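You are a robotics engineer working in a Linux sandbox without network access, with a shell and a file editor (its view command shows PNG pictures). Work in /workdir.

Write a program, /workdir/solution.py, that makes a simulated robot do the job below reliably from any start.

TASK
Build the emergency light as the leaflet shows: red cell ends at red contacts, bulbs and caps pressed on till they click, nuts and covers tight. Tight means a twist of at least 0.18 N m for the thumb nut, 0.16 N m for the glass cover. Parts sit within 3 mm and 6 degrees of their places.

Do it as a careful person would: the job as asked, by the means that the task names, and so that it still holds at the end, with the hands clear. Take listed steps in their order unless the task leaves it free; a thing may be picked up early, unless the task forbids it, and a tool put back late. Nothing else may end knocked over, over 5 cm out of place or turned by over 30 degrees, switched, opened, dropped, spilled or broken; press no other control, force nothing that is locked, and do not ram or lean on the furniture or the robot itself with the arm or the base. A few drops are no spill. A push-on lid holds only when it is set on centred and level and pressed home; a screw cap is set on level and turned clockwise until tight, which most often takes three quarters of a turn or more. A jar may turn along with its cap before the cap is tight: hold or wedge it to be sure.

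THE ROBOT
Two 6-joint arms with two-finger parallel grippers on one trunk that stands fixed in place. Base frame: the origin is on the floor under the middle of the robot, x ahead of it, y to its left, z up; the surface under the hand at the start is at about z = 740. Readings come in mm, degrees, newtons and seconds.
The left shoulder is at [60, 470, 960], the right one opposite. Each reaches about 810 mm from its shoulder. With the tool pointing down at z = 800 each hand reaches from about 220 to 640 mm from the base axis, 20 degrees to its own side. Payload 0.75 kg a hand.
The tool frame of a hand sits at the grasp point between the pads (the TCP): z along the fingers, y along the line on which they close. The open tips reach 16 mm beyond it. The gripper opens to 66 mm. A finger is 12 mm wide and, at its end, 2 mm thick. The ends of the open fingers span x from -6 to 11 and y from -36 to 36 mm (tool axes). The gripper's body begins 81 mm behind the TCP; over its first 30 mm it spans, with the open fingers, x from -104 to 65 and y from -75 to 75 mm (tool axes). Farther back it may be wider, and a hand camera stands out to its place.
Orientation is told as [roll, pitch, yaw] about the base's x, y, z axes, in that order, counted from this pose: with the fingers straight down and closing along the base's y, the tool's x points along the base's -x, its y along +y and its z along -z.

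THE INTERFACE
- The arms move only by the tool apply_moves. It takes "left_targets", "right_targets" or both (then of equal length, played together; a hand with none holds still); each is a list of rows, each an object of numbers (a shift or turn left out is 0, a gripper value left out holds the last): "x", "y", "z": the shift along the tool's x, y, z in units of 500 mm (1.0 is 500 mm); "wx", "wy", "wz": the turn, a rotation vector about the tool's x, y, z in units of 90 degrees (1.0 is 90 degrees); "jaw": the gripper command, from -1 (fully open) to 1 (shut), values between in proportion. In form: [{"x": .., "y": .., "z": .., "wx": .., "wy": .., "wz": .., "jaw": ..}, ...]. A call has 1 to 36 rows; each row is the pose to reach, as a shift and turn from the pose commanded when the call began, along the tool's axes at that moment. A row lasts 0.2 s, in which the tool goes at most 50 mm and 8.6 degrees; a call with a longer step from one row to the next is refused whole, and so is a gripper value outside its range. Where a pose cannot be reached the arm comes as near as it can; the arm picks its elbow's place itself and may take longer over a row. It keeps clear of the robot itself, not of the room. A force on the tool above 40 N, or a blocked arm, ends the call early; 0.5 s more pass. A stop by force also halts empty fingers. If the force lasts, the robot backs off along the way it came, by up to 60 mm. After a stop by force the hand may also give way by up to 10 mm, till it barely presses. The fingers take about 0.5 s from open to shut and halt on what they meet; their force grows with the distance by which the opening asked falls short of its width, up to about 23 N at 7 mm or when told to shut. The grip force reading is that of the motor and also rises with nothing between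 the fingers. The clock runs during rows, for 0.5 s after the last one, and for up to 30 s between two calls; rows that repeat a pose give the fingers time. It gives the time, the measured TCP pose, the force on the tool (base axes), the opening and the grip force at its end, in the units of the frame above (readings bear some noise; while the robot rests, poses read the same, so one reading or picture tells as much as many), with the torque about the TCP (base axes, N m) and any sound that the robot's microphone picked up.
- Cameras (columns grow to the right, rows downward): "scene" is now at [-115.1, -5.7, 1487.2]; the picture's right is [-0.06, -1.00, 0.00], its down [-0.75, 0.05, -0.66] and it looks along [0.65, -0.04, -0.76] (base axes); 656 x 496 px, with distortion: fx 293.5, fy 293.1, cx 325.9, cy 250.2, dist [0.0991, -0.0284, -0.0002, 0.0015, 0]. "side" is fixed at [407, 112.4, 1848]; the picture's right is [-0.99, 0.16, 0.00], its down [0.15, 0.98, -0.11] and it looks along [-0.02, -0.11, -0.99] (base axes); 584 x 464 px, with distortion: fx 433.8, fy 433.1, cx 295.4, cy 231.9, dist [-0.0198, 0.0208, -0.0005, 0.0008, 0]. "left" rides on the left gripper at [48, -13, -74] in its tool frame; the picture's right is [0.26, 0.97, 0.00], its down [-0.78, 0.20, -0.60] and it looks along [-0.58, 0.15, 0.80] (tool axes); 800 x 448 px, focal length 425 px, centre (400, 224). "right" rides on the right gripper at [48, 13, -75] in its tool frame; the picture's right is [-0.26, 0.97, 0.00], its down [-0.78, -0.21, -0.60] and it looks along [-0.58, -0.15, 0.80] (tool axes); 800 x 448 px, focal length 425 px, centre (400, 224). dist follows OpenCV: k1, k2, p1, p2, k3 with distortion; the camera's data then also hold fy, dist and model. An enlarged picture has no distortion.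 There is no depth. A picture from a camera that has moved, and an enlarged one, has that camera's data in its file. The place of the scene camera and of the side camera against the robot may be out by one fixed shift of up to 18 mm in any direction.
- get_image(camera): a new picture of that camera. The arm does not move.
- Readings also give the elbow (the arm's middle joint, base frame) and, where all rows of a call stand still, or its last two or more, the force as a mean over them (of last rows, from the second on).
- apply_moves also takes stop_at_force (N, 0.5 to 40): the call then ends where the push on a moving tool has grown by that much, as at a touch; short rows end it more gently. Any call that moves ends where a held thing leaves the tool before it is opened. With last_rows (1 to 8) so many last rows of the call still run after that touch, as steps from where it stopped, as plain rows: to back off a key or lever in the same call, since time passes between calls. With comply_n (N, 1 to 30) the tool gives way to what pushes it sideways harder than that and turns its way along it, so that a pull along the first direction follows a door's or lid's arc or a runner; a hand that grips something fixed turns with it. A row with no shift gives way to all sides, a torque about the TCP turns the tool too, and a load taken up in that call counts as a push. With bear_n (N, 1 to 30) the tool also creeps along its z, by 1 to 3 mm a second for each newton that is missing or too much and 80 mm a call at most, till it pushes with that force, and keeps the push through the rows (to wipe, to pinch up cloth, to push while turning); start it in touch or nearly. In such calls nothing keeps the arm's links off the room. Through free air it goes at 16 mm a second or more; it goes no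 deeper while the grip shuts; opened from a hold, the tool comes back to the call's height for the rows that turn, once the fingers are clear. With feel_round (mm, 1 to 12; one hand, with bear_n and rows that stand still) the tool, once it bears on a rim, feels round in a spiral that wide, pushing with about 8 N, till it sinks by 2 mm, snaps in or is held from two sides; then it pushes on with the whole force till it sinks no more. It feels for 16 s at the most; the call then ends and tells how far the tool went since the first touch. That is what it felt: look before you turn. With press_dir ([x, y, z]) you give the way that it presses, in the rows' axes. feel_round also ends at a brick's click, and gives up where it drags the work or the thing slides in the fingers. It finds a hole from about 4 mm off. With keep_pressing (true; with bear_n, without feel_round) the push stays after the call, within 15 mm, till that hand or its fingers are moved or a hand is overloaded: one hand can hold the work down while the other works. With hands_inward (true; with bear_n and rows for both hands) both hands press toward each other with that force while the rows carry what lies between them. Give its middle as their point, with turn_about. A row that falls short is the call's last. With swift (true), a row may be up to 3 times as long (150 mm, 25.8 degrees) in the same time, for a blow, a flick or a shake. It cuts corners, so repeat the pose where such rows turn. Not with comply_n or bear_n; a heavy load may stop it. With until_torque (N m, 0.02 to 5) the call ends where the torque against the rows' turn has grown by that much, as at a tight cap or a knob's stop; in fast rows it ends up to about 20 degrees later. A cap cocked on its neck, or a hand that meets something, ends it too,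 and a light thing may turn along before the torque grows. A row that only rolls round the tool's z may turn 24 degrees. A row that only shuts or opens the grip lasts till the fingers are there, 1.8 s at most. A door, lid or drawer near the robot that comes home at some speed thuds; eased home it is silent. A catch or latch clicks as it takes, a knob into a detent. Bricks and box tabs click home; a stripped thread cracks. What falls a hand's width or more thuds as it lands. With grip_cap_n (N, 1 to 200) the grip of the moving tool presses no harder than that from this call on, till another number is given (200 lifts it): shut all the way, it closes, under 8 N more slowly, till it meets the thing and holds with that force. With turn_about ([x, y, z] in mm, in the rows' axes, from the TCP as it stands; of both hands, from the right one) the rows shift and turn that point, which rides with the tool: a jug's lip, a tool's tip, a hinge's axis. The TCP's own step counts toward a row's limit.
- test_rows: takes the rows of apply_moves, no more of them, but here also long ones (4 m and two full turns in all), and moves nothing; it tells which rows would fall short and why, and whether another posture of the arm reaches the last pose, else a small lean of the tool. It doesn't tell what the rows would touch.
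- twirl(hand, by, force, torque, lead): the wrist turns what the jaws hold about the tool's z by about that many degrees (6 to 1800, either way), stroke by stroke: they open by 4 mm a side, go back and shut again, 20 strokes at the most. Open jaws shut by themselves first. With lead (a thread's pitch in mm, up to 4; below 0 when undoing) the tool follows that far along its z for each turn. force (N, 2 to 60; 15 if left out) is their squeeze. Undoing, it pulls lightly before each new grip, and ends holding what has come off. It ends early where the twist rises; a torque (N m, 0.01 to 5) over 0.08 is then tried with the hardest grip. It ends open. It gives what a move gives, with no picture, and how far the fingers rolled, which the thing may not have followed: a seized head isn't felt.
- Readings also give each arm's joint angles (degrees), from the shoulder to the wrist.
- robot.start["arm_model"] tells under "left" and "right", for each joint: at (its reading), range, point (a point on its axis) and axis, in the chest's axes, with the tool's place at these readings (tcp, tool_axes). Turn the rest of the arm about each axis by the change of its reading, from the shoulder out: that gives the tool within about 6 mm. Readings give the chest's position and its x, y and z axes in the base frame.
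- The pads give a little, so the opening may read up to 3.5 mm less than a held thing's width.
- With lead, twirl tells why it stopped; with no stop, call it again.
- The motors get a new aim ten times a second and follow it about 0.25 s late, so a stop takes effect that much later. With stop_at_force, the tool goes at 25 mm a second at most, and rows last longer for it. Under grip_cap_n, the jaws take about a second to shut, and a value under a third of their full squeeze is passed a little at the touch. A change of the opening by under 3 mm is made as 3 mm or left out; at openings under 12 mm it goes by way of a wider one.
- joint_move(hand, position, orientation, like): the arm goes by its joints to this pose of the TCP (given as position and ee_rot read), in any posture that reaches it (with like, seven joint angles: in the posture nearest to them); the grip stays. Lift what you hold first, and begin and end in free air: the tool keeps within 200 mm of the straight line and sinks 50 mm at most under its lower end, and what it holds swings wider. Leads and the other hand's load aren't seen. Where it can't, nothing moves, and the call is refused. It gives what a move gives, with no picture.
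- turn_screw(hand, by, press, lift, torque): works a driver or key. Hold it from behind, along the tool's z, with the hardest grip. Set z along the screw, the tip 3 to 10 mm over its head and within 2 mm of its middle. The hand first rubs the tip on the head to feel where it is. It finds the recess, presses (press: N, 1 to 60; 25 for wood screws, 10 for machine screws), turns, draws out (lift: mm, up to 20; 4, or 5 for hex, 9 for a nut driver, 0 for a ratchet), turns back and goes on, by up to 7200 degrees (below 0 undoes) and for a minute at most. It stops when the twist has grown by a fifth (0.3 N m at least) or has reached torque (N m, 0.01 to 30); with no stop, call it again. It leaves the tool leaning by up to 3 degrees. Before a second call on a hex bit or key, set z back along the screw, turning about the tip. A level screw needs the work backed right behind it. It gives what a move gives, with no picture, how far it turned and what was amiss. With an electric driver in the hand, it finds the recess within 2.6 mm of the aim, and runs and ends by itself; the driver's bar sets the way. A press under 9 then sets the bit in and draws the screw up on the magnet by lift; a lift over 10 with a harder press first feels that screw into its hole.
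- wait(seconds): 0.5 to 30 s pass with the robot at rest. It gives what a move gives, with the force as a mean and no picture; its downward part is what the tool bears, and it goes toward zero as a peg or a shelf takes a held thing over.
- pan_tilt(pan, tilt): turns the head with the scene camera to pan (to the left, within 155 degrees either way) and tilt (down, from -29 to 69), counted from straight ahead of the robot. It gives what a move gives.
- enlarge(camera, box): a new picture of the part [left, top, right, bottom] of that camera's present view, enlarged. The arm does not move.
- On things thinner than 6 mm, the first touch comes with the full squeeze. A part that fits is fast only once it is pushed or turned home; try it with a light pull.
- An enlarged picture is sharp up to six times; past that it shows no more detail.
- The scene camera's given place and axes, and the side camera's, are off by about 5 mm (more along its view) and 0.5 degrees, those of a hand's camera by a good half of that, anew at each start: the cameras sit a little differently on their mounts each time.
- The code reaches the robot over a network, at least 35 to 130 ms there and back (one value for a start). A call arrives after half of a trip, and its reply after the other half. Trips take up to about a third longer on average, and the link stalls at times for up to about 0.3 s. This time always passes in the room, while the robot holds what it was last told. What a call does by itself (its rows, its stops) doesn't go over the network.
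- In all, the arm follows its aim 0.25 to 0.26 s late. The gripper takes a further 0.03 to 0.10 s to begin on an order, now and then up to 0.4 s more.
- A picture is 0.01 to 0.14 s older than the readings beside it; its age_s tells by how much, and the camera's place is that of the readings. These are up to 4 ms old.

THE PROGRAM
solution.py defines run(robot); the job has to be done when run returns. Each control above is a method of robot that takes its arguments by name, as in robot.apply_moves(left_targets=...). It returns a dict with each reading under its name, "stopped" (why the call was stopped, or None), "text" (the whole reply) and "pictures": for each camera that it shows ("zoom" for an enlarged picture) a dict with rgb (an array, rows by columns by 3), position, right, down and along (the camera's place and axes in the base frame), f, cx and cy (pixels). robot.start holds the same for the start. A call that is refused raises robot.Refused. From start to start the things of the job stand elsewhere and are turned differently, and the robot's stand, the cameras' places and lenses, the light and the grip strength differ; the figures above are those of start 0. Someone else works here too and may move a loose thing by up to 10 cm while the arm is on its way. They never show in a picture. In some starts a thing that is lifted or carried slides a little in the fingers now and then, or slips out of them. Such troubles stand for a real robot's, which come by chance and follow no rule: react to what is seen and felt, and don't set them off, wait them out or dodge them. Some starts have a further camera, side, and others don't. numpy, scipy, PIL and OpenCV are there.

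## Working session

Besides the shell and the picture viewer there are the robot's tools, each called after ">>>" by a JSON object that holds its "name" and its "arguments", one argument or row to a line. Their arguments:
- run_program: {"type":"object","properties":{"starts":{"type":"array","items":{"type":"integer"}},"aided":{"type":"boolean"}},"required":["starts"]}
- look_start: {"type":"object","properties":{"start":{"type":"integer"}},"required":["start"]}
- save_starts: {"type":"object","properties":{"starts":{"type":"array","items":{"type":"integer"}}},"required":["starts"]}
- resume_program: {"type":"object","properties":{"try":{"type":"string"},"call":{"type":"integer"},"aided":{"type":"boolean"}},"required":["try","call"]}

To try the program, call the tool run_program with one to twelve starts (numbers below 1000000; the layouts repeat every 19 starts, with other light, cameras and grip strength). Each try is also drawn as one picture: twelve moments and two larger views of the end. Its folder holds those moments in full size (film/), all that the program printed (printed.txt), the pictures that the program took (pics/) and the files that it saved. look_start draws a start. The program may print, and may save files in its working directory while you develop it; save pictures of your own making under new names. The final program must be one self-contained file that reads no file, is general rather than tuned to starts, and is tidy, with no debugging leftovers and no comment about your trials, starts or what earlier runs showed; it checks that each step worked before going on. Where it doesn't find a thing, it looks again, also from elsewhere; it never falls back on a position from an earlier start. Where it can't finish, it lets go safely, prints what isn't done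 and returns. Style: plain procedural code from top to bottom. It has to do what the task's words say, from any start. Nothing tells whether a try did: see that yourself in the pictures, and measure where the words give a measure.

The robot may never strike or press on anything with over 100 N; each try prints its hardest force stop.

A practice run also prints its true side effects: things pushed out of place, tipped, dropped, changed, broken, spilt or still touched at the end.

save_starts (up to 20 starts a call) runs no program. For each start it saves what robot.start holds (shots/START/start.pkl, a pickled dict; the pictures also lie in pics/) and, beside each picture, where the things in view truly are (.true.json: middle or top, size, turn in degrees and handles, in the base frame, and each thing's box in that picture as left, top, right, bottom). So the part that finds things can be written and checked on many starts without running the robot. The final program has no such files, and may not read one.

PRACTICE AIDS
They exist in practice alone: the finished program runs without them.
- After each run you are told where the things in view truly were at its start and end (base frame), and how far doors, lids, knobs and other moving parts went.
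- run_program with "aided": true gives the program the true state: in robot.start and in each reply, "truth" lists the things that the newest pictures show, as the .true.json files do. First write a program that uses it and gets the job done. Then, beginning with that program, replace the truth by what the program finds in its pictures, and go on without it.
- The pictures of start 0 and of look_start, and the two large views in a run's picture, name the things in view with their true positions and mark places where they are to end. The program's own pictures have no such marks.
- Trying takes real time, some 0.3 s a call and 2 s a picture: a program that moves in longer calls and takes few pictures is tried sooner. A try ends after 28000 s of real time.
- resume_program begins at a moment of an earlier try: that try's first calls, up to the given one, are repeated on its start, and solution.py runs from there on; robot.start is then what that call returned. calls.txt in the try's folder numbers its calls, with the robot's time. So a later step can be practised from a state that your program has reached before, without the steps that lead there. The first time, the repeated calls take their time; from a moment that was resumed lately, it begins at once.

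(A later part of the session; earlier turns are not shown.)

```bash
cd /workdir && cat dev/p4*.py dev/p5*.py
```

```text
# ---------------------------------------------------------------- finding things

PLATFORM_X, PLATFORM_Z, STAND_Z = 172.0, 833.0, 12.0


def plan_view(views, low, high):
    """The views of one camera as one picture that looks straight down, with a pixel for each millimetre of the table."""
    eye = views[0]['T'][:3, 3]
    T, f = frame(np.diag([1.0, -1.0, -1.0]), eye), eye[2] - TABLE_Z
    nearest = max(low[0], eye[0] + (PLATFORM_X + 3 - eye[0]) * f / max(eye[2] - PLATFORM_Z, 1) if eye[0] < PLATFORM_X else PLATFORM_X)
    x, y = np.meshgrid(np.arange(int(min(nearest, high[0] - 40)), int(high[0])), np.arange(int(high[1]), int(low[1]), -1))
    ground = np.stack([x, y, np.full(x.shape, TABLE_Z)], -1)
    rgb, seen = np.zeros(x.shape + (3,), np.uint8), np.zeros(x.shape, bool)
    gain = np.median([view['gain'] for view in views], 0)
    for view in views:
        clear = np.ones(view['rgb'].shape[:2], np.uint8)
        for hull in view['blind']:
            cv2.fillConvexPoly(clear, hull.astype(np.int32), 0)
        pixels = project(view, ground).astype(np.float32)
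        inside = cv2.remap(cv2.erode(clear, np.ones((9, 9)), borderValue=0), pixels, None, cv2.INTER_NEAREST) > 0
        rgb[inside & ~seen] = sample(cv2.blur(view['rgb'], (2, 2) if view['f'] > 1.8 * f else (1, 1)), pixels)[inside & ~seen]
        seen |= inside
    plan = make_view(rgb, T, f, (eye[0] - x[0, 0], y[0, 0] - eye[1]), gain=gain)
    return dict(plan, seen=seen, rough=True)


def likeness(plan, materials):
    """From 0 to 1 for each pixel: how much it looks like one of the materials."""
    best = 0
    for tint in plan['tints'][list(materials)].reshape(-1, 3):
        off = cv2.transform((plan['tint'] - tint) ** 2, np.float32([[1 / 0.4 ** 2, 1 / 0.22 ** 2, 1 / 0.22 ** 2]]))
        best = np.maximum(best, 1 / (1 + off * off / 4))
    return best * plan['seen']


def bare_table(plan):
    """The pixels that show the table top, in light or in shade."""
    off = plan['tint'] - plan['tints'][TABLE, 0]
    return plan['seen'] & (off[..., 0] > -0.75) & (off[..., 0] < 0.35) & (np.abs(off[..., 1]) < 0.2) & (np.abs(off[..., 2]) < 0.15)


def body(thing, rough=False):
    kind = KINDS[thing['kind']]
    return kind['rough' if rough else 'solids'], thing['pose'] @ kind['model']


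def reach_of(thing):
    return float(np.hypot(*KINDS[thing['kind']]['half'])) if KINDS[thing['kind']]['fold'] else KINDS[thing['kind']]['half'][0]


def neighbours(thing, things):
    """The shapes of the things that are near enough to hide this one or to lie behind it."""
    return [body(other) for other in things if other is not thing
            and np.linalg.norm(other['pose'][:2, 3] - thing['pose'][:2, 3]) < reach_of(other) + reach_of(thing) + 45]


def refit(views, thing, things, spread, reaches, **options):
    """Fits a thing to the views; gives its pose and the share of its edges that were found."""
    T, quality, _ = fit(views, *body(thing, 'rough' in views[0]), neighbours(thing, things), spread, reaches, **options)
    return T @ inverse(KINDS[thing['kind']]['model']), quality


def covered(plan, things):
    """The pixels that the things take up."""
    mask = np.zeros(plan['seen'].shape, np.uint8)
    for thing in things:
        (a, b), height = KINDS[thing['kind']]['half'], KINDS[thing['kind']]['height']
        hulls = [[(x, y, z) for x in (-a, a) for y in (-b, b) for z in (0, height)]]
        if a > 100:
            hulls = [[(x, y, z) for x in (-c, c) for y in (-d, d) for z in (0, height)] for c, d in ((115, 60), (142, 12))]
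        elif not KINDS[thing['kind']]['fold']:
            hulls = [[(a * np.cos(t), a * np.sin(t), z) for t in np.arange(0, 6.3, 0.5) for z in (0, height)]]
        for hull in hulls:
            cv2.fillConvexPoly(mask, cv2.convexHull(project(plan, carry(thing['pose'], hull)).round().astype(np.int32)), 1)
    return mask > 0


def detect(plan, name, known, foot=None):
    """Candidates of one kind in a plan view, best first: patches of its colours whose edges fit its shape."""
    kind = KINDS[name]
    narrow, wide, large = min(kind['half']), max(kind['half']), max(kind['half']) > 100
    bare = bare_table(plan)
    own = likeness(plan, kind['keys']) * ~bare * (cv2.dilate(covered(plan, known).astype(np.uint8), np.ones((3, 3))) == 0)
    spot = min(0.55 * narrow + 0.15 * wide, 35)
    density, surround = (cv2.GaussianBlur(own.astype(np.float32), (0, 0), width, borderType=cv2.BORDER_CONSTANT) for width in (spot, min(2.5 * spot, 80)))
    table = cv2.blur(bare.astype(np.float32), (int(2.6 * wide + 30),) * 2)
    promise = (density - 0.8 * surround) * np.minimum(table + 0.1, 0.6)
    peaks = (promise >= cv2.dilate(promise, np.ones((int(1.5 * narrow) | 1,) * 2))) & (density > 0.15) & (table > 0.12)
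    rows, columns = np.nonzero(peaks)
    order = np.argsort(-promise[peaks])[:3 if large else kind['count'] + 5]
    foot = foot or TABLE_Z + {'front plate': STAND_Z, 'cell': 2}.get(name, 0)
    found = []
    for pixel in np.c_[columns, rows][order]:
        x, y, _ = on_level(plan, pixel, foot + (1.0 if name == 'reflector' else 0.6) * kind['height'])
        guesses = [dict(kind=name, pose=level(x, y, foot, yaw)) for yaw in np.arange(0, kind['fold'] or 1, 10 if large else 15)]
        others = neighbours(guesses[0], known)
        tries = [shift_search(plan, *body(guess, True), others, *((72, 6.0, 140) if large else (12 + 0.25 * wide, 2.0, 70))) for guess in guesses]
        fits = []
        for _, T in sorted(tries, key=lambda t: -t[0])[:4 if large else 3]:
            thing = dict(kind=name, pose=T @ inverse(kind['model']))
            thing['pose'], thing['score'] = refit([plan], thing, known, (30, 30, 30, 0.3, 0.3, 8) if large else (9, 9, 3, 0.3, 0.3, 8),
                                                  (10, 7, 5, 3) if large else (4, 3), spacing=4.0 if large else 2.5)
            fits.append(thing)
        found.append(max(fits, key=lambda thing: thing['score']))
    return sorted(found, key=lambda thing: -thing['score'])


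def overlap(thing, other):
    """Whether two things would stand in each other."""
    for a, b in ((thing, other), (other, thing)):
        inside = np.abs(carry(inverse(b['pose']), a['pose'][:3, 3])[:2]) - KINDS[b['kind']]['half']
        if inside.max() < 0.6 * min(KINDS[a['kind']]['half']) and not (min(KINDS[b['kind']]['half']) > 50 and inside[0] > -25):
            return True
    return False


def recognise(plan, names, known):
    """The things of these kinds that a plan view shows besides the known ones: the surest are taken first."""
    found = []
    for group in [['front plate'], ['housing'], ['glass cover', 'cell', 'bulb', 'mains terminal', 'surge module'],
                  ['charger module', 'thumb nut', 'green cap', 'red cap', 'reflector']]:
        wanted = [name for name in group if name in names and sum(thing['kind'] == name for thing in known) < KINDS[name]['count']]
        candidates = [thing for name in wanted for thing in detect(plan, name, known + found)]
        for thing in sorted(candidates, key=lambda thing: -thing['score']):
            room = KINDS[thing['kind']]['count'] - sum(other['kind'] == thing['kind'] for other in known + found)
            if room > 0 and thing['score'] > 0.5 and not any(overlap(thing, other) for other in known + found):
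                found.append(thing)
    return found


def scene_views():
    """Enlarged pictures of the scene camera that together cover the table."""
    camera = world['scene']
    corners = carry(inverse(camera_pose(camera)), [(x, y, TABLE_Z) for x in (175, 500, 830) for y in (-620, 0, 720)])
    lens = np.array([[camera['f'], 0, camera['cx']], [0, camera['f'], camera['cy']], [0, 0, 1]])
    pixels = cv2.projectPoints(corners, np.zeros(3), np.zeros(3), lens, np.array(camera.get('dist', np.zeros(5))))[0][:, 0]
    size = np.array(camera['rgb'].shape[1::-1])
    low, high = np.maximum(pixels.min(0), 0), np.minimum(pixels.max(0), size)
    tiles = np.ceil((high - low) / (0.72 * camera['f'])).astype(int)
    views = []
    for tile in np.ndindex(*tiles):
        corner = low + (high - low) * tile / tiles
        area = np.r_[np.maximum(corner - 3, 0), np.minimum(corner + (high - low) / tiles + 3, size)]
        picture = ask('enlarge', camera='scene', box=area.tolist())['pictures']['zoom']
        views.append(make_view(picture['rgb'], shifted(camera_pose(picture), world['scene_shift']), picture['f'], (picture['cx'] - 0.5, picture['cy'] - 0.5)))
    return views


def hand_view(hand):
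    picture = ask('get_image', camera=hand)['pictures'][hand]
    view = make_view(picture['rgb'], tool(hand) @ camera_mount(hand), picture['f'], (picture['cx'] - 0.5, picture['cy'] - 0.5))
    view['blind'] = finger_outlines(view, tool(hand), opening(hand))
    return view


# ---------------------------------------------------------------- room to move

def things_of(name):
    return [thing for thing in world['things'] if thing['kind'] == name]


def loose(name):
    return [thing for thing in things_of(name) if 'seat' not in thing]


def built():
    """The housing and all that sits in it."""
    return [thing for thing in world['things'] if 'seat' in thing]


def map_room(plan):
    """Notes the heights of what stands on the table besides the things of the job: low racks and stands, tall cards and boxes."""
    taken = cv2.dilate(covered(plan, world['things']).astype(np.uint8), np.ones((15, 15))) > 0
    other = cv2.morphologyEx((~bare_table(plan) & ~taken).astype(np.uint8), cv2.MORPH_OPEN, np.ones((5, 5)))
    stand = covered(plan, [world['stand']])
    tall = cv2.morphologyEx(other * ~stand, cv2.MORPH_OPEN, np.ones((75, 75)))
    tall[:, :max(int(project(plan, (500, 0, TABLE_Z))[0]), 0)] = 0
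    slope = np.minimum(30 + 3.0 * cv2.distanceTransform(cv2.dilate(tall, np.ones((25, 25))), cv2.DIST_L2, 3), 300)
    heights = np.where(slope > 30, slope, np.where(stand, 12.0, 5.0) * other)
    world['room'] = dict(plan=plan, heights=heights, bare=(heights == 0) & ~taken)


def pixels_at(plan, points):
    """The rows and columns of a plan view that show the table under the points."""
    pixels = project(plan, np.asarray(points) * (1, 1, 0) + TABLE_Z * UP)
    return tuple(np.clip(pixels.round().astype(int), 0, np.array(plan['seen'].shape[::-1]) - 1).T[::-1])


def room_height(points):
    heights = world['room']['heights'][pixels_at(world['room']['plan'], points)]
    return np.where(points[:, 0] < PLATFORM_X + 4, PLATFORM_Z, TABLE_Z + heights)


def distance_to(solids, T, points):
    """About how far the nearest of the points is from the solids."""
    local = carry(inverse(T), points)[:, None]
    dx, dy, z = np.abs(local[..., 0] - solids[:, 1]), np.abs(local[..., 1] - solids[:, 2]), local[..., 2]
    radius, a, b = np.hypot(dx, dy), solids[:, 5], solids[:, 6]
    flat = np.where(solids[:, 0], np.maximum(radius - a, np.where(b > 0, b - radius, -99)), np.maximum(dx - a, dy - b))
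    return np.maximum(flat, np.maximum(solids[:, 3] - z, z - solids[:, 4])).min()


def clearance(points, ignore=()):
    """How far the points stay from everything on the table, up to 30 mm."""
    least = min((points[:, 2] - room_height(points)).min(), 30)
    for thing in world['things']:
        if not any(thing is other for other in ignore):
            offset = points - thing['pose'][:3, 3]
            near = (np.hypot(offset[:, 0], offset[:, 1]) < reach_of(thing) + 30) & (offset[:, 2] < KINDS[thing['kind']]['height'] + 50)
            if near.any():
                least = min(least, distance_to(*body(thing), points[near]))
    return least


def finger_skin(gap):
    """Points on the two fingers, in the tool frame."""
    back = np.array([0, 4, 9, 14, 20, 27, 35, 45, 57, 71.0])
    return np.array([((-3.4 - 0.19 * b) * (1 - u) + (8.5 + 0.25 * b) * u, s * (gap / 2 + v * (2 + 0.35 * b)), 16 - b)
                     for b in back for u in (0, 0.5, 1) for v in (0, 1) for s in (-1, 1)])


# The rail of the fingers, the camera, the block behind the hand and the wrist.
BODY_SKIN = np.array([(x, y, z) for xs, ys, zs in (((-22, 22), np.linspace(-76, 76, 9), (-64, -92)), ((38, 52, 66), (-27, 0, 27), (-70, -97)),
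                                                   ((-55, -82, -110), (-28, 0, 28), (-101, -140)), ((-38, 38), (-38, 38), (-130, -190)))
                      for x in xs for y in ys for z in zs], float)


def hand_clearance(T, gap, ignore=()):
    """The room round the fingers; the body of the hand has to have 6 mm more."""
    return min(clearance(carry(T, finger_skin(gap)), ignore), clearance(carry(T, BODY_SKIN)) - 6)


def way_clearance(hand, poses):
    """The least room that the hand and what it holds have on the way through the poses."""
    stops = [joints(hand)] + [joints_for(hand, T) for T in poses]
    held, least = arms[hand]['held'], 30
    for first, last in zip(stops, stops[1:]):
        count = rows_needed(hand, first, last, 25) + 1
        for i in range(1, count + 1):
            T = true_pose(hand, first + (last - first) * i / count)
            least = min(least, hand_clearance(T, opening(hand), [held]))
            if held:
                least = min(least, clearance(carry(T @ arms[hand]['grip'], foot_of(held)), [held]))
    return least


def foot_of(thing):
    """Points round the foot of a thing, in its own frame."""
    kind = KINDS[thing['kind']]
    a, b = kind['half']
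    if not kind['fold']:
        return np.array([(a * np.cos(t), a * np.sin(t), 0) for t in np.linspace(0, 2 * np.pi, 13)] + [(0, 0, 0)])
    points = np.array([(x, y, 0) for x in np.linspace(-a, a, int(a / 5) + 2) for y in np.linspace(-b, b, int(b / 5) + 2)])
    return points[(np.abs(points[:, 0]) < 118) | (np.abs(points[:, 1]) < 15)]


def within_reach(hand, T):
    """The pose, or the nearest one towards the shoulder that the hand can reach."""
    inward = (SHOULDER[hand] - T[:3, 3]) * (1, 1, 0)
    poses = (shifted(T, inward / np.linalg.norm(inward) * step) for step in range(0, 200, 5))
    return next((pose for pose in poses if reachable(hand, pose)), T)


def go(hand, T, gap=None):
    """Brings the hand through free air to a pose: directly, or else higher and nearer to the robot."""
    start = tool(hand)
    middle = true_pose(hand, (joints(hand) + joints_for(hand, T)) / 2)
    detours = [[]] + [[shifted(pose, (min(-back, 0) * (pose[0, 3] > 400), 0, rise)) for pose in poses]
                      for rise, back in ((35, 0), (70, 0), (70, 70), (120, 130)) for poses in ([middle], [start, T], [start, middle, T])]
    best, route = -np.inf, [T]
    for detour in detours:
        poses = [within_reach(hand, pose) for pose in detour] + [T]
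        room = way_clearance(hand, poses)
        if room > best + 3:
            best, route = room, poses
        if best > 14:
            break
    note('route', len(route), best) if len(route) > 1 or best < 14 else None
    for pose in route:
        travel(hand, pose, gap)


def park(hand):
    """Moves a hand out of the other's way and out of the scene camera's view."""
    T = frame(attitude(30 * SIDE[hand]), (270, 700 * SIDE[hand], 960))
    if np.linalg.norm(tool(hand)[:3, 3] - T[:3, 3]) > 40:
        (go if 'room' in world else travel)(hand, T)


def make_way(hand):
    park(HANDS[1 - HANDS.index(hand)])
```

```bash
cd /workdir && cat dev/p6*.py dev/p7*.py
```

```text
# ---------------------------------------------------------------- trimming the arms and cameras

TRIM_SPREAD = np.array([1, 1, 1, 3, 3, 3, 5, 5, 5, 3, 3, 3, 0.4, 0.4, 0.4])


def attitude(yaw, tilt=0.0, lean=0.0):
    """Fingers down, then leant about the tool's x, tilted about its y and turned about the vertical."""
    return turn(z=yaw) @ turn(y=tilt) @ turn(x=lean) @ FINGERS_DOWN


def look_pose(hand, point, R, distance):
    """The pose in which the hand's camera has the point just above the middle of its picture."""
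    mount = camera_mount(hand)
    return frame(R, point - R @ (mount[:3, :3] @ (0, -0.12 * distance, distance) + mount[:3, 3]))


def varied_looks(hand, points, count):
    """Poses that look at the points with the joints as different as can be."""
    poses = [look_pose(hand, point, attitude(yaw, tilt, lean), distance) for point in points for yaw in range(-180, 180, 30)
             for tilt in (-20, 0, 25) for lean in (-25, 0, 25) for distance in (215, 290)]
    poses = [T for T in poses if T[2, 3] > 865 and T[0, 3] > 260 and reachable(hand, T) and hand_clearance(T, 66) > 20]
    if not poses:
        return []
    angles = np.array([joints_for(hand, T) for T in poses]) / (20, 30, 40, 25, 25, 70)
    chosen = [np.linalg.norm(angles - angles.mean(0), axis=1).argmin()]
    while len(chosen) < count:
        chosen.append(np.linalg.norm(angles[:, None] - angles[chosen], axis=2).min(1).argmax())
    return [poses[i] for i in chosen[:1] + sorted(chosen[1:], key=lambda i: angles[i, 5])]


def sight(view, thing, doubt):
    """Fits a large thing freely to one view in which it may be off by so many pixels; gives pose, share of edges and weights."""
    solids, T = body(thing)
    tries = [shift_search(view, solids, nudged(T, (0, 0, 0, 0, 0, yaw)), (), doubt, doubt / 18) for yaw in (-4, 0, 4)]
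    T, quality, firmness = fit([view], solids, max(tries, key=lambda t: t[0])[1], (), (30, 30, 30, 6, 6, 6), (16, 12, 8, 5, 3, 3))
    spread = np.linalg.inv(firmness + 1e-4 * np.eye(6)) + np.diag([0.6] * 3 + [0.2] * 3) ** 2
    return T, quality, np.linalg.cholesky(np.linalg.inv(spread)).T


def solve_trims(sightings, landmarks, guesses):
    """Sets the trims of both arms and the places of the landmarks so that all sightings agree; gives each one's misfit."""
    def unpack(values):
        trims = dict(zip(HANDS, values[:30].reshape(2, 15) * TRIM_SPREAD))
        common = np.r_[values[30:32] * 12, 0, 0, 0, values[32]]
        return trims, [nudged(T, common + (4 * x, 4 * y, 0, 0, 0, yaw)) for T, (x, y, yaw) in zip(guesses, values[33:].reshape(-1, 3))]

    def misfit(values):
        trims, poses = unpack(values)
        return np.concatenate([weights @ gap_between(true_pose(hand, q, trims[hand]) @ camera_mount(hand, trims[hand]) @ seen, poses[number])
                               for hand, q, number, seen, weights in sightings] + [values])
    result = least_squares(misfit, np.zeros(33 + 3 * len(landmarks)), loss='soft_l1', f_scale=2.5, xtol=1e-4)
    trims, poses = unpack(result.x)
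    for hand in HANDS:
        arms[hand]['trim'] = trims[hand]
    for thing, T in zip(landmarks, poses):
        thing['pose'] = T
    return np.linalg.norm(result.fun[:6 * len(sightings)].reshape(-1, 6), axis=1)


def calibrate():
    """Each hand looks at the housing and the plate from many sides; that tells where its fingers and camera truly are."""
    landmarks = things_of('housing') + things_of('front plate')
    guesses, sightings = [thing['pose'] for thing in landmarks], []
    for hand in HANDS:
        points = [thing['pose'][:3, 3] + (0, 50 * SIDE[hand], 15) for thing in landmarks]
        for T in varied_looks(hand, points, 9):
            try:
                go(hand, T)
            except Trouble:
                continue
            view = hand_view(hand)
            known = sum(sighting[0] == hand for sighting in sightings)
            for number, thing in enumerate(landmarks):
                seen, quality, weights = sight(view, thing, 120 if known < 2 else 60)
                note('sight', hand, number, quality, gap_between(seen, thing['pose']))
                if quality > 0.6:
                    sightings.append((hand, joints(hand), number, inverse(view['T']) @ seen, weights))
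            if sightings:
                misfits = solve_trims(sightings, landmarks, guesses)
        park(hand)
    if min(sum(sighting[0] == hand for sighting in sightings) for hand in HANDS) < 5:
        raise Trouble('the hands have not seen the housing and the plate well enough')
    note('misfits', misfits, [arms[hand]['trim'] for hand in HANDS])
    solve_trims([sighting for sighting, misfit in zip(sightings, misfits) if misfit < 8], landmarks, guesses)


def table_plan(views):
    return plan_view(views, (170, -560), (860, 700))


def get_bearings():
    """Finds the housing and the plate, and trims the arms and the scene camera by them."""
    for hand in HANDS:
        park(hand)
    plan = table_plan(scene_views())
    world['things'] = recognise(plan, ['housing', 'front plate'], [])
    if len(world['things']) < 2:
        raise Trouble('the housing or the front plate is not in sight')
    world['stand'] = dict(things_of('front plate')[0])
    map_room(plan)
    seen = [thing['pose'][:3, 3] for thing in world['things']]
    for thing in world['things']:
        thing['pose'] = levelled(thing['pose'], TABLE_Z + STAND_Z * (thing['kind'] == 'front plate'))
    calibrate()
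    world['scene_shift'] = np.mean([thing['pose'][:3, 3] - place for thing, place in zip(world['things'], seen)], 0)
    world['stand'] = dict(things_of('front plate')[0])
    things_of('housing')[0]['seat'] = np.eye(4)


# ---------------------------------------------------------------- keeping track of the things

def levelled(T, z=None):
    return level(T[0, 3], T[1, 3], T[2, 3] if z is None else z, heading(T))


def forget(thing):
    world['things'] = [other for other in world['things'] if other is not thing]


def support():
    """The housing, or the plate once it covers the housing."""
    return [thing for thing in things_of('housing') + things_of('front plate') if 'seat' in thing][-1]


def move_work(pose):
    """Notes a new pose of the support, and of all that goes with it."""
    T = pose @ inverse(support()['seat'])
    for thing in built():
        thing['pose'] = T @ thing['seat']


def survey():
    """Looks the table over with the scene camera, and notes anew where the things are."""
    for hand in HANDS:
        park(hand)
    plan, base = table_plan(scene_views()), support()
    _, quality = refit([plan], base, built(), (3, 3, 3, 0.3, 0.3, 1), (4, 3))
    note('survey work', quality)
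    if quality < 0.5:
        found = detect(plan, base['kind'], [], TABLE_Z + base['seat'][2, 3])
        note('refound', [thing['score'] for thing in found])
        if found and found[0]['score'] > quality + 0.1:
            move_work(levelled(found[0]['pose'], TABLE_Z + base['seat'][2, 3]))
    earlier = [thing for thing in world['things'] if 'seat' not in thing]
    world['things'] = built() + recognise(plan, KINDS, built())
    for thing in earlier:
        hidden = not bare_table(plan)[pixels_at(plan, thing['pose'][:3, 3])]
        if hidden and len(things_of(thing['kind'])) < KINDS[thing['kind']]['count']:
            if not any(overlap(thing, other) for other in world['things'] if 'seat' not in other):
                world['things'].append(thing)
    map_room(plan)
    note('survey', [(thing['kind'][:3] + thing['kind'][-3:], thing['pose'][:2, 3].round(), thing.get('score', 0)) for thing in world['things'] if 'seat' not in thing])


def search(name):
    """Looks for a thing with the hands' cameras: first where the scene camera sees no bare table, then all over it."""
    room = world['room']
    unexplained = cv2.blur((~room['bare'] & (room['heights'] < 30)).astype(np.float32), (160, 160))
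    points = [np.array((x, y, TABLE_Z)) for x in (280, 460, 640) for y in (-380, -190, 0, 190, 380, 570)]
    for point in sorted(points, key=lambda point: -unexplained[pixels_at(room['plan'], point)]):
        hand = min(HANDS, key=lambda hand: np.linalg.norm(point - SHOULDER[hand]))
        make_way(hand)
        for T in varied_looks(hand, [point], 2):
            go(hand, T, 66)
            world['things'] += recognise(plan_view([hand_view(hand)], point[:2] - 190, point[:2] + 190), KINDS, world['things'])
            note('search', point, len(world['things']))
            if loose(name):
                return
    raise Trouble(f'no {name} is in sight')


# ---------------------------------------------------------------- choosing grips and ways

PAD = np.array([2.5, 0.0, 11.0])
GRIP_HEIGHT = {'cell': 9, 'charger module': 16, 'surge module': 14, 'mains terminal': 12, 'thumb nut': 11,
               'green cap': 9, 'red cap': 9, 'bulb': 18, 'reflector': 24, 'glass cover': 24, 'front plate': 11}
PITCH = {'thumb nut': 1.0, 'glass cover': 2.0}
LIFT = 42.0


def seats(name):
    """The places of a kind of thing, in the housing's frame."""
    if name == 'cell':
        return [level(x, 0, FLOOR_Z, 90 if i % 2 == 0 else -90) for i, x in enumerate(CELL_X)]
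    if name in POCKETS:
        return [level(*POCKETS[name][:2], FLOOR_Z)]
    if name in ('green cap', 'red cap'):
        return [level(0, PEG_Y if name == 'green cap' else -PEG_Y, WALL_Z + BLOCK_Z)]
    if name == 'front plate':
        return [level(0, 0, WALL_Z)]
    return [level((STUD_X if name == 'thumb nut' else LAMP_X) * side, 0, WALL_Z + PLATE_Z) for side in (-1, 1)]


def free_seats(name):
    filled = [thing['seat'][:3, 3] for thing in built() if thing['kind'] == name]
    return [seat for seat in seats(name) if all(np.linalg.norm(seat[:3, 3] - place) > 5 for place in filled)]


def seat_pose(seat, height=0.0):
    return shifted(things_of('housing')[0]['pose'] @ seat, height * UP)


def grips(name, upright=False):
    """The ways to hold a kind of thing, the most upright first: each with its cost, its width and the tool's pose on the thing."""
    kind = KINDS[name]
    for tilt in [0] if upright else sorted(range(-48, 49, 8), key=abs):
        for yaw in (0, 180, 90, 270) if kind['fold'] else (0,):
            width, R = 2 * ((12, 99) if name == 'front plate' else kind['half'])[yaw % 180 == 0], attitude(yaw, tilt)
            pad = PAD * (0, 1, 1) if upright else PAD
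            if width < 60:
                yield dict(cost=(tilt / 20) ** 2 + abs(tilt) / 40, width=width, pose=frame(R, (GRIP_HEIGHT[name] + 0.04 * abs(tilt)) * UP - R @ pad))


def turned(T, yaws):
    return [T @ level(0, 0, 0, yaw) for yaw in yaws]


def alike(name, T):
    """The poses in which a thing looks as it does in this one."""
    return turned(T, range(0, 360, KINDS[name]['fold'] or 15))


def hover_over(T, name):
    """Where the hand looks at a thing before it takes it: with the fingertips clear of its top."""
    back = KINDS[name]['height'] - GRIP_HEIGHT[name] + 28
    return shifted(T, (UP - T[:3, 2]) / (1 - T[2, 2]) * back)


def strain(hand, T):
    """A cost for the posture, which is endless out of reach. A stretched arm or a straight wrist moves badly."""
    if not reachable(hand, T):
        return np.inf
    q = joints_for(hand, T)
    return max(q[1] - 60, 0) / 6 + max(52 - q[2], 0) / 9 + abs(q[3]) / 60 + max(q[4] - 105, 28 - q[4], 0) / 12 + (q[5] / 150) ** 2


def best_stance(hand, thing, options):
    """The cheapest of options = [(cost, tool pose, gap)] that the hand can reach, with room for it there and above."""
    best = (np.inf, None, None)
    for cost, T, gap in sorted(((cost + strain(hand, T), T, gap) for cost, T, gap in options), key=lambda option: option[0]):
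        if cost >= best[0]:
            break
        above = [shifted(T, LIFT * UP), hover_over(T, thing['kind'])]
        cost += max(strain(hand, pose) for pose in above) / 10
        if cost < best[0]:
            room = min(hand_clearance(pose, gap, [thing]) for pose in [T, shifted(T, 0.4 * LIFT * UP)] + above)
            if room > 0.8 and cost + max(8 - room, 0) / 4 < best[0]:
                best = (cost + max(8 - room, 0) / 4, T, gap)
    return best


def pick_stance(hand, thing, grip):
    """The fingers may close on an oblong thing somewhat askew; they then turn it straight."""
    if not KINDS[thing['kind']]['fold']:
        return best_stance(hand, thing, [(0, T @ grip['pose'], min(grip['width'] + 14, 66)) for T in alike(thing['kind'], thing['pose'])])
    skews = (0, -15, 15, -30, 30) if thing['kind'] in ('cell', 'charger module') else (0,) if thing['kind'] == 'front plate' else (0, -15, 15)
    return best_stance(hand, thing, [(abs(skew) / 7, T @ grip['pose'], grip['width'] + 12 + abs(skew) / 2)
                                     for skew, T in zip(skews, turned(thing['pose'], skews))])


def place_stance(hand, thing, grip, goals):
    return best_stance(hand, thing, [(0, T @ grip['pose'], min(grip['width'] + 7, 66)) for T in goals])


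def cheapest(plans):
    return min(plans, key=lambda plan: plan['cost'], default=dict(cost=np.inf))


def plan_carry(hand, thing, goals, upright=False):
    """The best way for one hand to take a thing and put it in one of the goal poses; its cost is endless if there is none."""
    best = dict(cost=np.inf)
    for grip in grips(thing['kind'], upright):
        if best['cost'] <= grip['cost']:
            break
        place_cost, place, _ = place_stance(hand, thing, grip, goals)
        if grip['cost'] + place_cost < best['cost']:
            pick_cost, pick, gap = pick_stance(hand, thing, grip)
            if grip['cost'] + place_cost + pick_cost < best['cost']:
                best = dict(cost=grip['cost'] + place_cost + pick_cost, hand=hand, thing=thing, width=grip['width'], grip=grip['pose'],
                            pick=pick, gap=gap, goal=place @ inverse(grip['pose']))
    return best


def least_cost(name, stance, upright=False):
    """The lowest cost of a stance over all grips."""
    best = np.inf
    for grip in grips(name, upright):
        if grip['cost'] < best:
            best = min(best, grip['cost'] + stance(grip)[0])
    return best


def seat_costs(name, goals):
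    """How well each hand reaches the best of the goal poses."""
    thing = loose(name)[0]
    return {hand: least_cost(name, lambda grip: place_stance(hand, thing, grip, goals), name in PITCH) for hand in HANDS}


def free_spots(thing, giver, taker):
    """Places on the bare table with room round them, those that both hands reach most easily first."""
    room = world['room']
    free = room['bare'] & ~covered(room['plan'], [other for other in world['things'] if other is not thing])
    spots = np.array([(x, y, TABLE_Z) for x in range(240, 600, 10) for y in range(-500, 600, 10)])
    spare = cv2.distanceTransform(free.astype(np.uint8), cv2.DIST_L2, 3)[pixels_at(room['plan'], spots)] - reach_of(thing)
    far = [np.linalg.norm((spots - SHOULDER[hand])[:, :2], axis=1) for hand in (giver, taker)]
    cost = (np.maximum(far[0] - 520, 0) / 60) ** 2 + (np.maximum(far[1] - 510, 0) / (25 if thing['kind'] in PITCH else 50)) ** 2
    cost += np.maximum(30 - spare, 0) / 15 + np.maximum(300 - spots[:, 0], 0) / 40 + np.linalg.norm(spots - thing['pose'][:3, 3], axis=1) / 2000
    chosen = []
    for spot in spots[spare > 4][np.argsort(cost[spare > 4])]:
        if len(chosen) < 10 and all(np.linalg.norm(spot - other) > 35 for other in chosen):
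            chosen.append(spot)
    return chosen


def plan_relay(name, goals):
    """The best way to set a thing down at a spot from which a hand can take it to one of the goals."""
    places = seat_costs(name, goals)
    picks = [(least_cost(name, lambda grip: pick_stance(hand, thing, grip)), hand, thing) for hand in HANDS for thing in loose(name)]
    pairs = sorted(((cost + places[taker], giver, taker, thing) for cost, giver, thing in picks for taker in HANDS), key=lambda pair: pair[0])
    best = dict(cost=np.inf)
    for least, giver, taker, thing in pairs:
        for spot in free_spots(thing, giver, taker):
            if best['cost'] <= least + 2.5:
                break
            for pose in turned(frame(p=spot), range(0, KINDS[name]['fold'] or 1, 30)):
                onward = plan_carry(taker, dict(thing, pose=pose), goals, name in PITCH)['cost']
                if onward < best['cost']:
                    plan = plan_carry(giver, thing, alike(name, pose))
                    best = cheapest([best, dict(plan, cost=plan['cost'] + onward)])
    return dict(best, cost=best['cost'] + 3, relay=True)


def plan_shift(name):
    """The best way to slide the housing, by the block on its plate, to where a hand reaches a free seat well."""
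    base, grip = support(), next(grips(name, True))
    coming = [(name, seat) for seat in free_seats(name)] + [('glass cover', seat) for seat in free_seats('glass cover')]
    options = []
    for shift in [np.array((x, y, 0)) for x in range(-140, 21, 10) for y in range(-200, 201, 10)]:
        costs = [min(strain(hand, frame(attitude(-45 * SIDE[hand]), seat_pose(seat, grip['pose'][2, 3])[:3, 3] + shift)) for hand in HANDS) for _, seat in coming]
        nearest = min(cost for cost, (kind, _) in zip(costs, coming) if kind == name)
        if nearest < 1.2:
            options.append((np.linalg.norm(shift) / 60 + 2 * nearest + 0.6 * np.minimum(costs, 3).sum(), shift))
    sole = carry(seat_pose(np.eye(4), 4.5), foot_of(base) * (1.03, 1.08, 1))
    for _, shift in sorted(options, key=lambda option: option[0]):
        if all(clearance(sole + share * shift, built()) > 3 for share in np.linspace(1, 0.15, 7)):
            plan = cheapest(plan_carry(hand, base, [shifted(base['pose'], shift)]) for hand in HANDS)
            if plan['cost'] < np.inf:
                return plan
    return dict(cost=np.inf)
```

```bash
cd /workdir && cat dev/p8*.py dev/p9*.py dev/harness.py dev/full.py
```

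```text
# ---------------------------------------------------------------- taking and placing

# Heights of a thing's foot over its seat: where it is clear of all, where it meets its guides, and where it comes to rest.
HEIGHTS = {'cell': (48, 14.4, 0), 'surge module': (48, 4, 0), 'mains terminal': (48, 4, 0), 'charger module': (48, 4, 0),
           'front plate': (35, 16, 0), 'thumb nut': (35, 12, 6), 'green cap': (30, 6, 1), 'red cap': (30, 6, 1),
           'bulb': (40, 7, 1.5), 'reflector': (42, 10, 0), 'glass cover': (50, 10, 5)}
CLICKING = ('green cap', 'red cap', 'bulb')
TIGHT = {'thumb nut': 0.18, 'glass cover': 0.16}


def locate(view, thing, doubt):
    """Fits a thing that stands within so many millimetres of its noted place; gives its pose and the share of edges found."""
    kind, others = KINDS[thing['kind']], neighbours(thing, world['things'])
    reach = doubt * view['f'] / np.linalg.norm(thing['pose'][:3, 3] - view['T'][:3, 3])
    yaws = (0,) if not kind['fold'] else (-7, 0, 7, 180) if thing['kind'] == 'cell' else (-4, 0, 4)
    tries = [shift_search(view, kind['solids'], T @ kind['model'], others, reach, reach / 16) for T in turned(thing['pose'], yaws)]
    spread = (8, 8, 3 if thing['kind'] == 'cell' else 0.7, 0.5, 0.5, 8)
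    T, quality, _ = fit([view], kind['solids'], max(tries, key=lambda t: t[0])[1], others, spread, (12, 8, 5, 3))
    return T @ inverse(kind['model']), quality


def held_pose(hand):
    return tool(hand) @ arms[hand]['grip']


def check_hold(hand):
    """The opening of the fingers tells whether the thing is still between them."""
    arm = arms[hand]
    if not -5 < opening(hand) - arm['plan']['width'] < 3:
        raise Trouble(f"the {hand} hand has no proper hold of the {arm['held']['kind']}")


def check_grip(hand, view):
    """Fits the held thing to a view of the hand's camera, and notes how it sits in the fingers."""
    check_hold(hand)
    arm, thing = arms[hand], arms[hand]['held']
    thing['pose'] = held_pose(hand)
    pose, quality = refit([view], thing, world['things'], (2, 2, 1, 1.5, 1.5, 1.5), (14, 9, 5, 3), spacing=3.0)
    note('in hand', quality, gap_between(inverse(tool(hand)) @ pose, arm['grip']), opening(hand))
    if quality > 0.4:
        thing['pose'], arm['grip'] = pose, inverse(tool(hand)) @ pose


def check_work(view):
    """Fits the housing, or the plate once it covers the housing, to a hand's view."""
    base = support()
    prior = levelled(base['pose'], TABLE_Z + base['seat'][2, 3])
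    pose, quality = refit([view], base, world['things'], (6, 6, 2, 0.6, 0.6, 3), (16, 10, 6, 3), prior=prior)
    if quality < 0.6:
        trial = dict(base, pose=locate(view, base, 15)[0])
        pose, quality = max((pose, quality), refit([view], trial, [thing for thing in world['things'] if thing is not base], (6, 6, 2, 0.6, 0.6, 3), (10, 6, 3)),
                            key=lambda found: found[1])
    note('work', quality, gap_between(pose, base['pose']))
    if quality < 0.45:
        raise Trouble('the housing is not where it was')
    move_work(pose)


def look_at_work(hand):
    """One picture tells both where the housing is and how the thing sits in the fingers."""
    view = hand_view(hand)
    check_grip(hand, view)
    if arms[hand]['held']['kind'] != 'front plate':
        check_work(view)


def rise(hand, height=LIFT):
    slide(hand, within_reach(hand, shifted(tool(hand), height * UP)))


def grasp(plan):
    """Looks at a thing from close by and closes the fingers on it. Gives False if it lies so differently that a new plan is due."""
    hand, thing, name = plan['hand'], plan['thing'], plan['thing']['kind']
    on_thing = inverse(thing['pose']) @ plan['pick']
    make_way(hand)
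    go(hand, hover_over(plan['pick'], name), min(plan['gap'] + 20, 66))
    pose, quality = locate(hand_view(hand), thing, 18)
    change = gap_between(pose, thing['pose'])
    note('hover', name, quality, change)
    if quality < 0.45:
        if 'seat' not in thing:
            forget(thing)
        raise Trouble(f'the {name} is not where it was')
    thing['pose'] = levelled(pose)
    if np.linalg.norm(change[:2]) > 9 or abs(change[5]) > 15:
        return False
    T = thing['pose'] @ on_thing
    above = shifted(T, (KINDS[name]['height'] - GRIP_HEIGHT[name] + 12) * UP)
    slide(hand, above, plan['gap'])
    settle(hand, above, 2.0, 2)
    slide(hand, T)
    settle(hand, T, 1.8, 2)
    miss = gap_between(tool(hand), T)
    if np.linalg.norm(miss[:3]) > 5:
        raise Trouble(f'the fingers do not get round the {name}')
    set_jaws(hand, 0)
    note('closed', opening(hand), plan['width'], miss, world['reading'][hand + '_gripper_force'])
    grip = shifted(inverse(plan['grip']), (inverse(tool(hand)) @ T)[:3, 3] * (1, 0, 1))
    arms[hand].update(held=thing, grip=grip, plan=plan, origin=tool(hand) @ grip)
    check_hold(hand)
    return True


def release(hand):
    """Opens the fingers a little and lifts them off the thing."""
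    arm = arms[hand]
    thing, arm['held'] = arm['held'], None
    thing['pose'] = tool(hand) @ arm['grip']
    relax(hand)
    set_jaws(hand, min(arm['plan']['width'] + 7, 66))
    rise(hand, KINDS[thing['kind']]['height'] - GRIP_HEIGHT[thing['kind']] + 30)


def carry_to(hand, pose, **options):
    slide(hand, pose @ inverse(arms[hand]['grip']), **options)


def set_down(hand, pose):
    """Sets the held thing down on the table, or where it came from."""
    thing = arms[hand]['held']
    go(hand, within_reach(hand, shifted(pose, 35 * UP) @ inverse(arms[hand]['grip'])))
    check_grip(hand, hand_view(hand))
    carry_to(hand, shifted(pose, 7 * UP))
    carry_to(hand, shifted(pose, -1.5 * UP), stride=5, free=False)
    note('down', gap_between(held_pose(hand), pose))
    release(hand)
    thing['pose'] = levelled(thing['pose'], pose[2, 3])


def set_in(hand, seat):
    """Lowers the held thing into its seat. If it stops on an edge, it is lifted and aimed anew, and in the end it feels its way."""
    name = arms[hand]['held']['kind']
    clear, entry, rest = HEIGHTS[name]
    go(hand, seat_pose(seat, clear) @ inverse(arms[hand]['grip']))
    look_at_work(hand)
    settle(hand, seat_pose(seat, clear - 5) @ inverse(arms[hand]['grip']), 4.0, 1)
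    for attempt in range(6):
        carry_to(hand, seat_pose(seat, entry + 5))
        look_at_work(hand)
        settle(hand, seat_pose(seat, entry + 3) @ inverse(arms[hand]['grip']), 1.7 if attempt == 0 else 1.0, 2)
        before = gap_between(held_pose(hand), seat_pose(seat))
        carry_to(hand, seat_pose(seat, rest - 2.5), stride=5, free=False)
        note('in', attempt, before, gap_between(held_pose(hand), seat_pose(seat)), np.array(world['reading'][hand + '_wrist_force']))
        if attempt > 1 and not seated(hand, seat, rest):
            play(hand, [arms[hand]['aim']] * 3, bear_n=6, feel_round=4, press_dir=(-tool(hand)[2, :3]).tolist())
            note('felt', gap_between(held_pose(hand), seat_pose(seat)))
        if seated(hand, seat, rest):
            return
    raise Trouble(f'the {name} does not go into its place')


def seated(hand, seat, rest):
    miss = gap_between(held_pose(hand), seat_pose(seat, rest))
    return miss[2] < 2.2 and np.linalg.norm(miss[:2]) < 5


def twist(hand):
    """The clockwise torque that the wrist keeps up, from three readings."""
    readings = [world['reading']] + [ask('wait', seconds=0.5) for _ in range(2)]
    return np.mean([reading[hand + '_torque'][2] for reading in readings])


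def roll_left(hand):
    return 160 + SIDE[hand] * arms[hand]['aim'][5]


def grip_anew(hand, pose, back):
    """Opens the fingers, rolls them back and closes them again on the thing's axis."""
    set_jaws(hand, min(arms[hand]['plan']['width'] + 12, 66))
    roll(hand, -back, 23)
    T = levelled(pose, pose[2, 3]) @ level(0, 0, 0, heading(held_pose(hand)) - heading(pose)) @ inverse(arms[hand]['grip'])
    settle(hand, T, 2.0, 2)
    set_jaws(hand, 0)
    check_hold(hand)


def screw_on(hand, seat):
    """Turns a nut or a cover down its thread stroke by stroke, and then by small steps till the wrist's torque shows that it is tight."""
    name = arms[hand]['held']['kind']
    height, wanted = HEIGHTS[name][2], TIGHT[name] + 0.1
    relax(hand)
    for stroke in range(int(1.2 * height / PITCH[name]) + 6):
        by, before = roll_left(hand), joints(hand)[5]
        stopped = roll(hand, by, 18, PITCH[name] * by / 360, until_torque=0.1)['stopped']
        height = max(height - PITCH[name] * abs(joints(hand)[5] - before) / 360, 0)
        note('stroke', stroke, joints(hand)[5], height, gap_between(held_pose(hand), seat_pose(seat))[:5], world['reading'][hand + '_torque'][2], bool(stopped))
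        check_hold(hand)
        if stopped or world['reading'][hand + '_torque'][2] > 0.13:
            relax(hand)
            if roll_left(hand) < 70:
                grip_anew(hand, seat_pose(seat, height), 100)
            twists = [0.0]
            while twists[-1] < wanted and len(twists) - np.argmax(twists) < 6 and roll_left(hand) > 0:
                roll(hand, 5 if twists[-1] < 0.15 else 2.5, 5)
                twists.append(twist(hand))
            note('twists', np.array(twists) * 100, opening(hand))
            if max(twists) > TIGHT[name] + 0.05:
                return
        grip_anew(hand, seat_pose(seat, height), 320 - roll_left(hand))
    raise Trouble(f'the {name} does not get tight')


def press_home(hand, thing):
    """Presses a cap or a bulb down with the shut fingertips, harder each time, till it clicks."""
    clicks, R = world['clicks'], tool(hand)[:3, :3]
    point = np.array([2.5 - np.clip(20 * R[2, 0], -4.5, 4.5), 0, 16])
    T = frame(R, thing['pose'][:3, 3] + (KINDS[thing['kind']]['height'] + 1) * UP - R @ point)
    slide(hand, shifted(T, 14 * UP), 0)
    slide(hand, shifted(T, 5 * UP), 0)
    settle(hand, shifted(T, 4 * UP), 1.5, 2)
    slide(hand, shifted(T, -1.5 * UP), stride=5, free=False)
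    for force in (12, 21, 30):
        if world['clicks'] == clicks:
            bear_down(hand, point, force)
            note('press', force, gap_between(tool(hand), T)[:3], np.array(world['reading'][hand + '_wrist_force']), world['clicks'] - clicks)
    relax(hand)
    rise(hand, 30)
    set_jaws(hand, 55)
    return world['clicks'] > clicks


def check_seat(hand, thing):
    """Looks whether a thing sits in its place."""
    view = hand_view(hand)
    check_work(view)
    pose, quality = refit([view], thing, world['things'], (4, 4, 2, 4, 4, 5), (12, 8, 5, 3), spacing=3.0)
    note('seen', quality, gap_between(pose, thing['pose']))


def shift_work(plan):
    """Slides the housing over the table."""
    hand = plan['hand']
    if grasp(plan):
        tow(hand, shifted(tool(hand), (plan['goal'] - held_pose(hand))[:3, 3] * (1, 1, 0)))
        note('towed', gap_between(held_pose(hand), plan['goal']))
        release(hand)
        move_work(levelled(support()['pose'], TABLE_Z + support()['seat'][2, 3]))
        check_work(hand_view(hand))


# ---------------------------------------------------------------- the job

ORDER = ('cell', 'surge module', 'mains terminal', 'charger module', 'front plate', 'thumb nut',
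         'green cap', 'red cap', 'bulb', 'reflector', 'glass cover')


def install(plan):
    """Brings the held thing to its seat, makes it fast and checks it."""
    hand, thing, name = plan['hand'], plan['thing'], plan['thing']['kind']
    seat, clicks = inverse(seat_pose(np.eye(4))) @ plan['goal'], world['clicks']
    set_in(hand, seat)
    thing['seat'] = seat
    if name in TIGHT:
        screw_on(hand, seat)
    release(hand)
    thing['pose'] = seat_pose(seat)
    check_seat(hand, thing)
    if name in CLICKING and world['clicks'] == clicks and not (press_home(hand, thing) or press_home(hand, thing)):
        raise Trouble(f'the {name} has not clicked')


def choose(name):
    """The next move for a kind of thing: to a seat, to a spot on the way there, or a slide of the housing towards the hands."""
    goals = [T for seat in free_seats(name) for T in alike(name, seat_pose(seat))]
    if min(seat_costs(name, goals).values()) > (1.8 if name in PITCH else 8) and support()['kind'] == 'front plate':
        plan = plan_shift(name)
        if plan['cost'] < np.inf:
            return dict(plan, shift=True)
    plan = cheapest(plan_carry(hand, thing, goals, name in PITCH) for hand in HANDS for thing in loose(name))
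    if plan['cost'] > 7 and not plan.get('thing', {}).get('relayed'):
        plan = cheapest([plan, plan_relay(name, goals)])
    if plan['cost'] == np.inf:
        raise Trouble(f'the hands find no way to bring a {name} to its place')
    return plan


def advance(name):
    if not loose(name):
        search(name)
    plan = choose(name)
    hand = plan['hand']
    note('=====', name, hand, 'shift' if 'shift' in plan else 'relay' if 'relay' in plan else '', plan['cost'], np.degrees(np.arccos(-plan['grip'][2, 2])), plan['thing']['pose'][:2, 3], plan['goal'][:2, 3], joints_for(hand, plan['goal'] @ plan['grip']))
    if 'shift' in plan:
        shift_work(plan)
    elif grasp(plan):
        rise(hand)
        check_grip(hand, hand_view(hand))
        if 'relay' in plan:
            set_down(hand, plan['goal'])
            plan['thing']['relayed'] = True
        else:
            install(plan)


def free_hands():
    """Puts back what a hand still holds and lifts the hands clear."""
    for hand in HANDS:
        arm = arms[hand]
        if arm['held'] and 'seat' not in arm['held'] and -5 < opening(hand) - arm['plan']['width'] < 3:
            rise(hand)
            set_down(hand, arm['origin'])
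        elif arm['held']:
            release(hand)
        elif tool(hand)[2, 3] < 880:
            rise(hand)


def complete(name):
    """Fills all seats of one kind; after a setback it looks the table over and tries again."""
    setbacks = 0
    for _ in range(20):
        if not free_seats(name):
            return
        try:
            advance(name)
        except Trouble as trouble:
            setbacks += 1
            note('TROUBLE', trouble)
            if setbacks > 4:
                raise
            print(f'Trying again: {trouble}.')
            free_hands()
            survey()
    raise Trouble(f'the {name} keeps getting away')


def run(robot):
    wake(robot)
    try:
        get_bearings()
        for name in ORDER:
            if name in ('cell', 'thumb nut'):
                survey()
            complete(name)
        print('The emergency light is built.')
    except Trouble as trouble:
        missing = [name for name in ORDER if free_seats(name)]
        print(f"Stopped: {trouble}. Not done: {', '.join(missing)}.")
        free_hands()
    for hand in HANDS:
        park(hand)

# ======== development harness
import json as _json, pickle as _pickle, time as _time
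np.set_printoptions(precision=2, suppress=True, linewidth=200)
DEV = dict(n=0, tag='', t0=_time.time())
class Spy:
    def __init__(self, robot):
        self.robot, self.start, self.Refused = robot, robot.start, robot.Refused
    def __getattr__(self, name):
        def f(**kw):
            try:
                r = getattr(self.robot, name)(**kw)
            except self.Refused as e:
                open('log.jsonl', 'a').write(_json.dumps(dict(n=DEV['n'], name=name, refused=str(e)))+'\n'); raise
            DEV['n'] += 1
            if 'truth' in r: DEV['truth'] = r['truth']
            kw2 = {k: (dict(n=len(v), last=v[-1]) if k.endswith('_targets') else v) for k, v in kw.items()}
            open('log.jsonl', 'a').write(_json.dumps(dict(n=DEV['n'], name=name, tag=DEV['tag'], kw=kw2, aim={h: arms[h].get('aim') for h in HANDS},
                r={k: v for k, v in r.items() if k not in ('pictures', 'truth')}), default=lambda o: np.asarray(o).tolist())+'\n')
            if name in ('get_image', 'enlarge'):
                p = r['pictures']['zoom' if name == 'enlarge' else kw['camera']]
                _pickle.dump(dict(p, rgb=cv2.imencode('.jpg', p['rgb'], [cv2.IMWRITE_JPEG_QUALITY, 97, cv2.IMWRITE_JPEG_SAMPLING_FACTOR, cv2.IMWRITE_JPEG_SAMPLING_FACTOR_444])[1], cam=kw['camera'], tag=DEV['tag'], truth=r.get('truth'), arms={h: {k: v for k, v in arms[h].items()} for h in HANDS},
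                    r={k: v for k, v in (r if 'left_position' in r else world['reading']).items() if k not in ('pictures', 'text', 'truth', 'arm_model')}), open(f"p{DEV['n']:04d}.pkl", 'wb'))
            return r
        return f
def _fmt(a):
    if isinstance(a, (float, np.floating)): return '%.2f' % a
    if isinstance(a, np.ndarray): return '[' + ' '.join('%.1f' % x for x in a.ravel()) + ']'
    if isinstance(a, (list, tuple)): return '(' + ' '.join(_fmt(x) for x in a) + ')'
    return str(a)
def note(*a):
    open('notes.txt', 'a').write('%d t%.0f ' % (DEV['n'], world['reading']['time']) + ' '.join(_fmt(x) for x in a) + '\n')
def checkpoint(name):
    _pickle.dump((DEV['n'], {k: v for k, v in world.items() if k not in ('robot', 'reading')}, arms), open(f'state_{name}.pkl', 'wb')); note('CHECKPOINT', name)
def restore(robot, path):
    n, w, a = _pickle.load(open(path, 'rb')); DEV['n'] = n
    world.update(w); world.update(robot=Spy(robot), reading=robot.start)
    for h in HANDS: arms[h].update(a[h]); arms[h].setdefault('held', None)
    world.setdefault('clicks', 0); world.setdefault('scene', world.get('cam')); take_reading(robot.start)
def tell(hand, what=''):
    r = world['reading']; note(what, 'F', np.array(r[hand + '_wrist_force']), 'M', np.array(r[hand + '_torque']) * 100, 'gap', r[hand + '_finger_gap'], r['stopped'], '|', ' '.join(l for l in r['text'].split('\n') if not l.startswith(('left_', 'right_', 'left joints', 'right joints', 'time', 'chest', 'head')))[:260])
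def truth_of(hand, thing):
    hand_view(hand); T = [t for t in DEV.get('truth') or [] if thing['kind'] in t['name']]; H = [t for t in DEV.get('truth') or [] if 'housing' in t['name']]
    if T and H:
        t = min(T, key=lambda t: np.linalg.norm(np.array(t['centre']) - thing['pose'][:3, 3])); Hp = level(*H[0]['centre'][:2], 740, H[0]['yaw'])
        note('TRUTH', thing['kind'], carry(inverse(Hp), t['centre']), 'foot', t['foot_top_z'][0] - 740, t['foot_top_z'][1] - 740, 'yaw', t['yaw'] - H[0]['yaw'], 'tilt', t['tilt'])
def restore_at(robot, run, state, call):
    restore(robot, f'/workdir/runs/{run}/state_{state}.pkl'); DEV['n'] = call
    d = next(d for d in map(_json.loads, open(f'/workdir/runs/{run}/log.jsonl')) if d['n'] == call + 1)
    for h in HANDS: arms[h]['aim'] = np.array(d['aim'][h])
_run, _complete = run, complete
def complete(name):
    checkpoint(name.split()[0]); DEV['tag']=name; _complete(name)
def run(robot):
    _run(Spy(robot)); note('END', _time.time()-DEV['t0'], _time.process_time())
```

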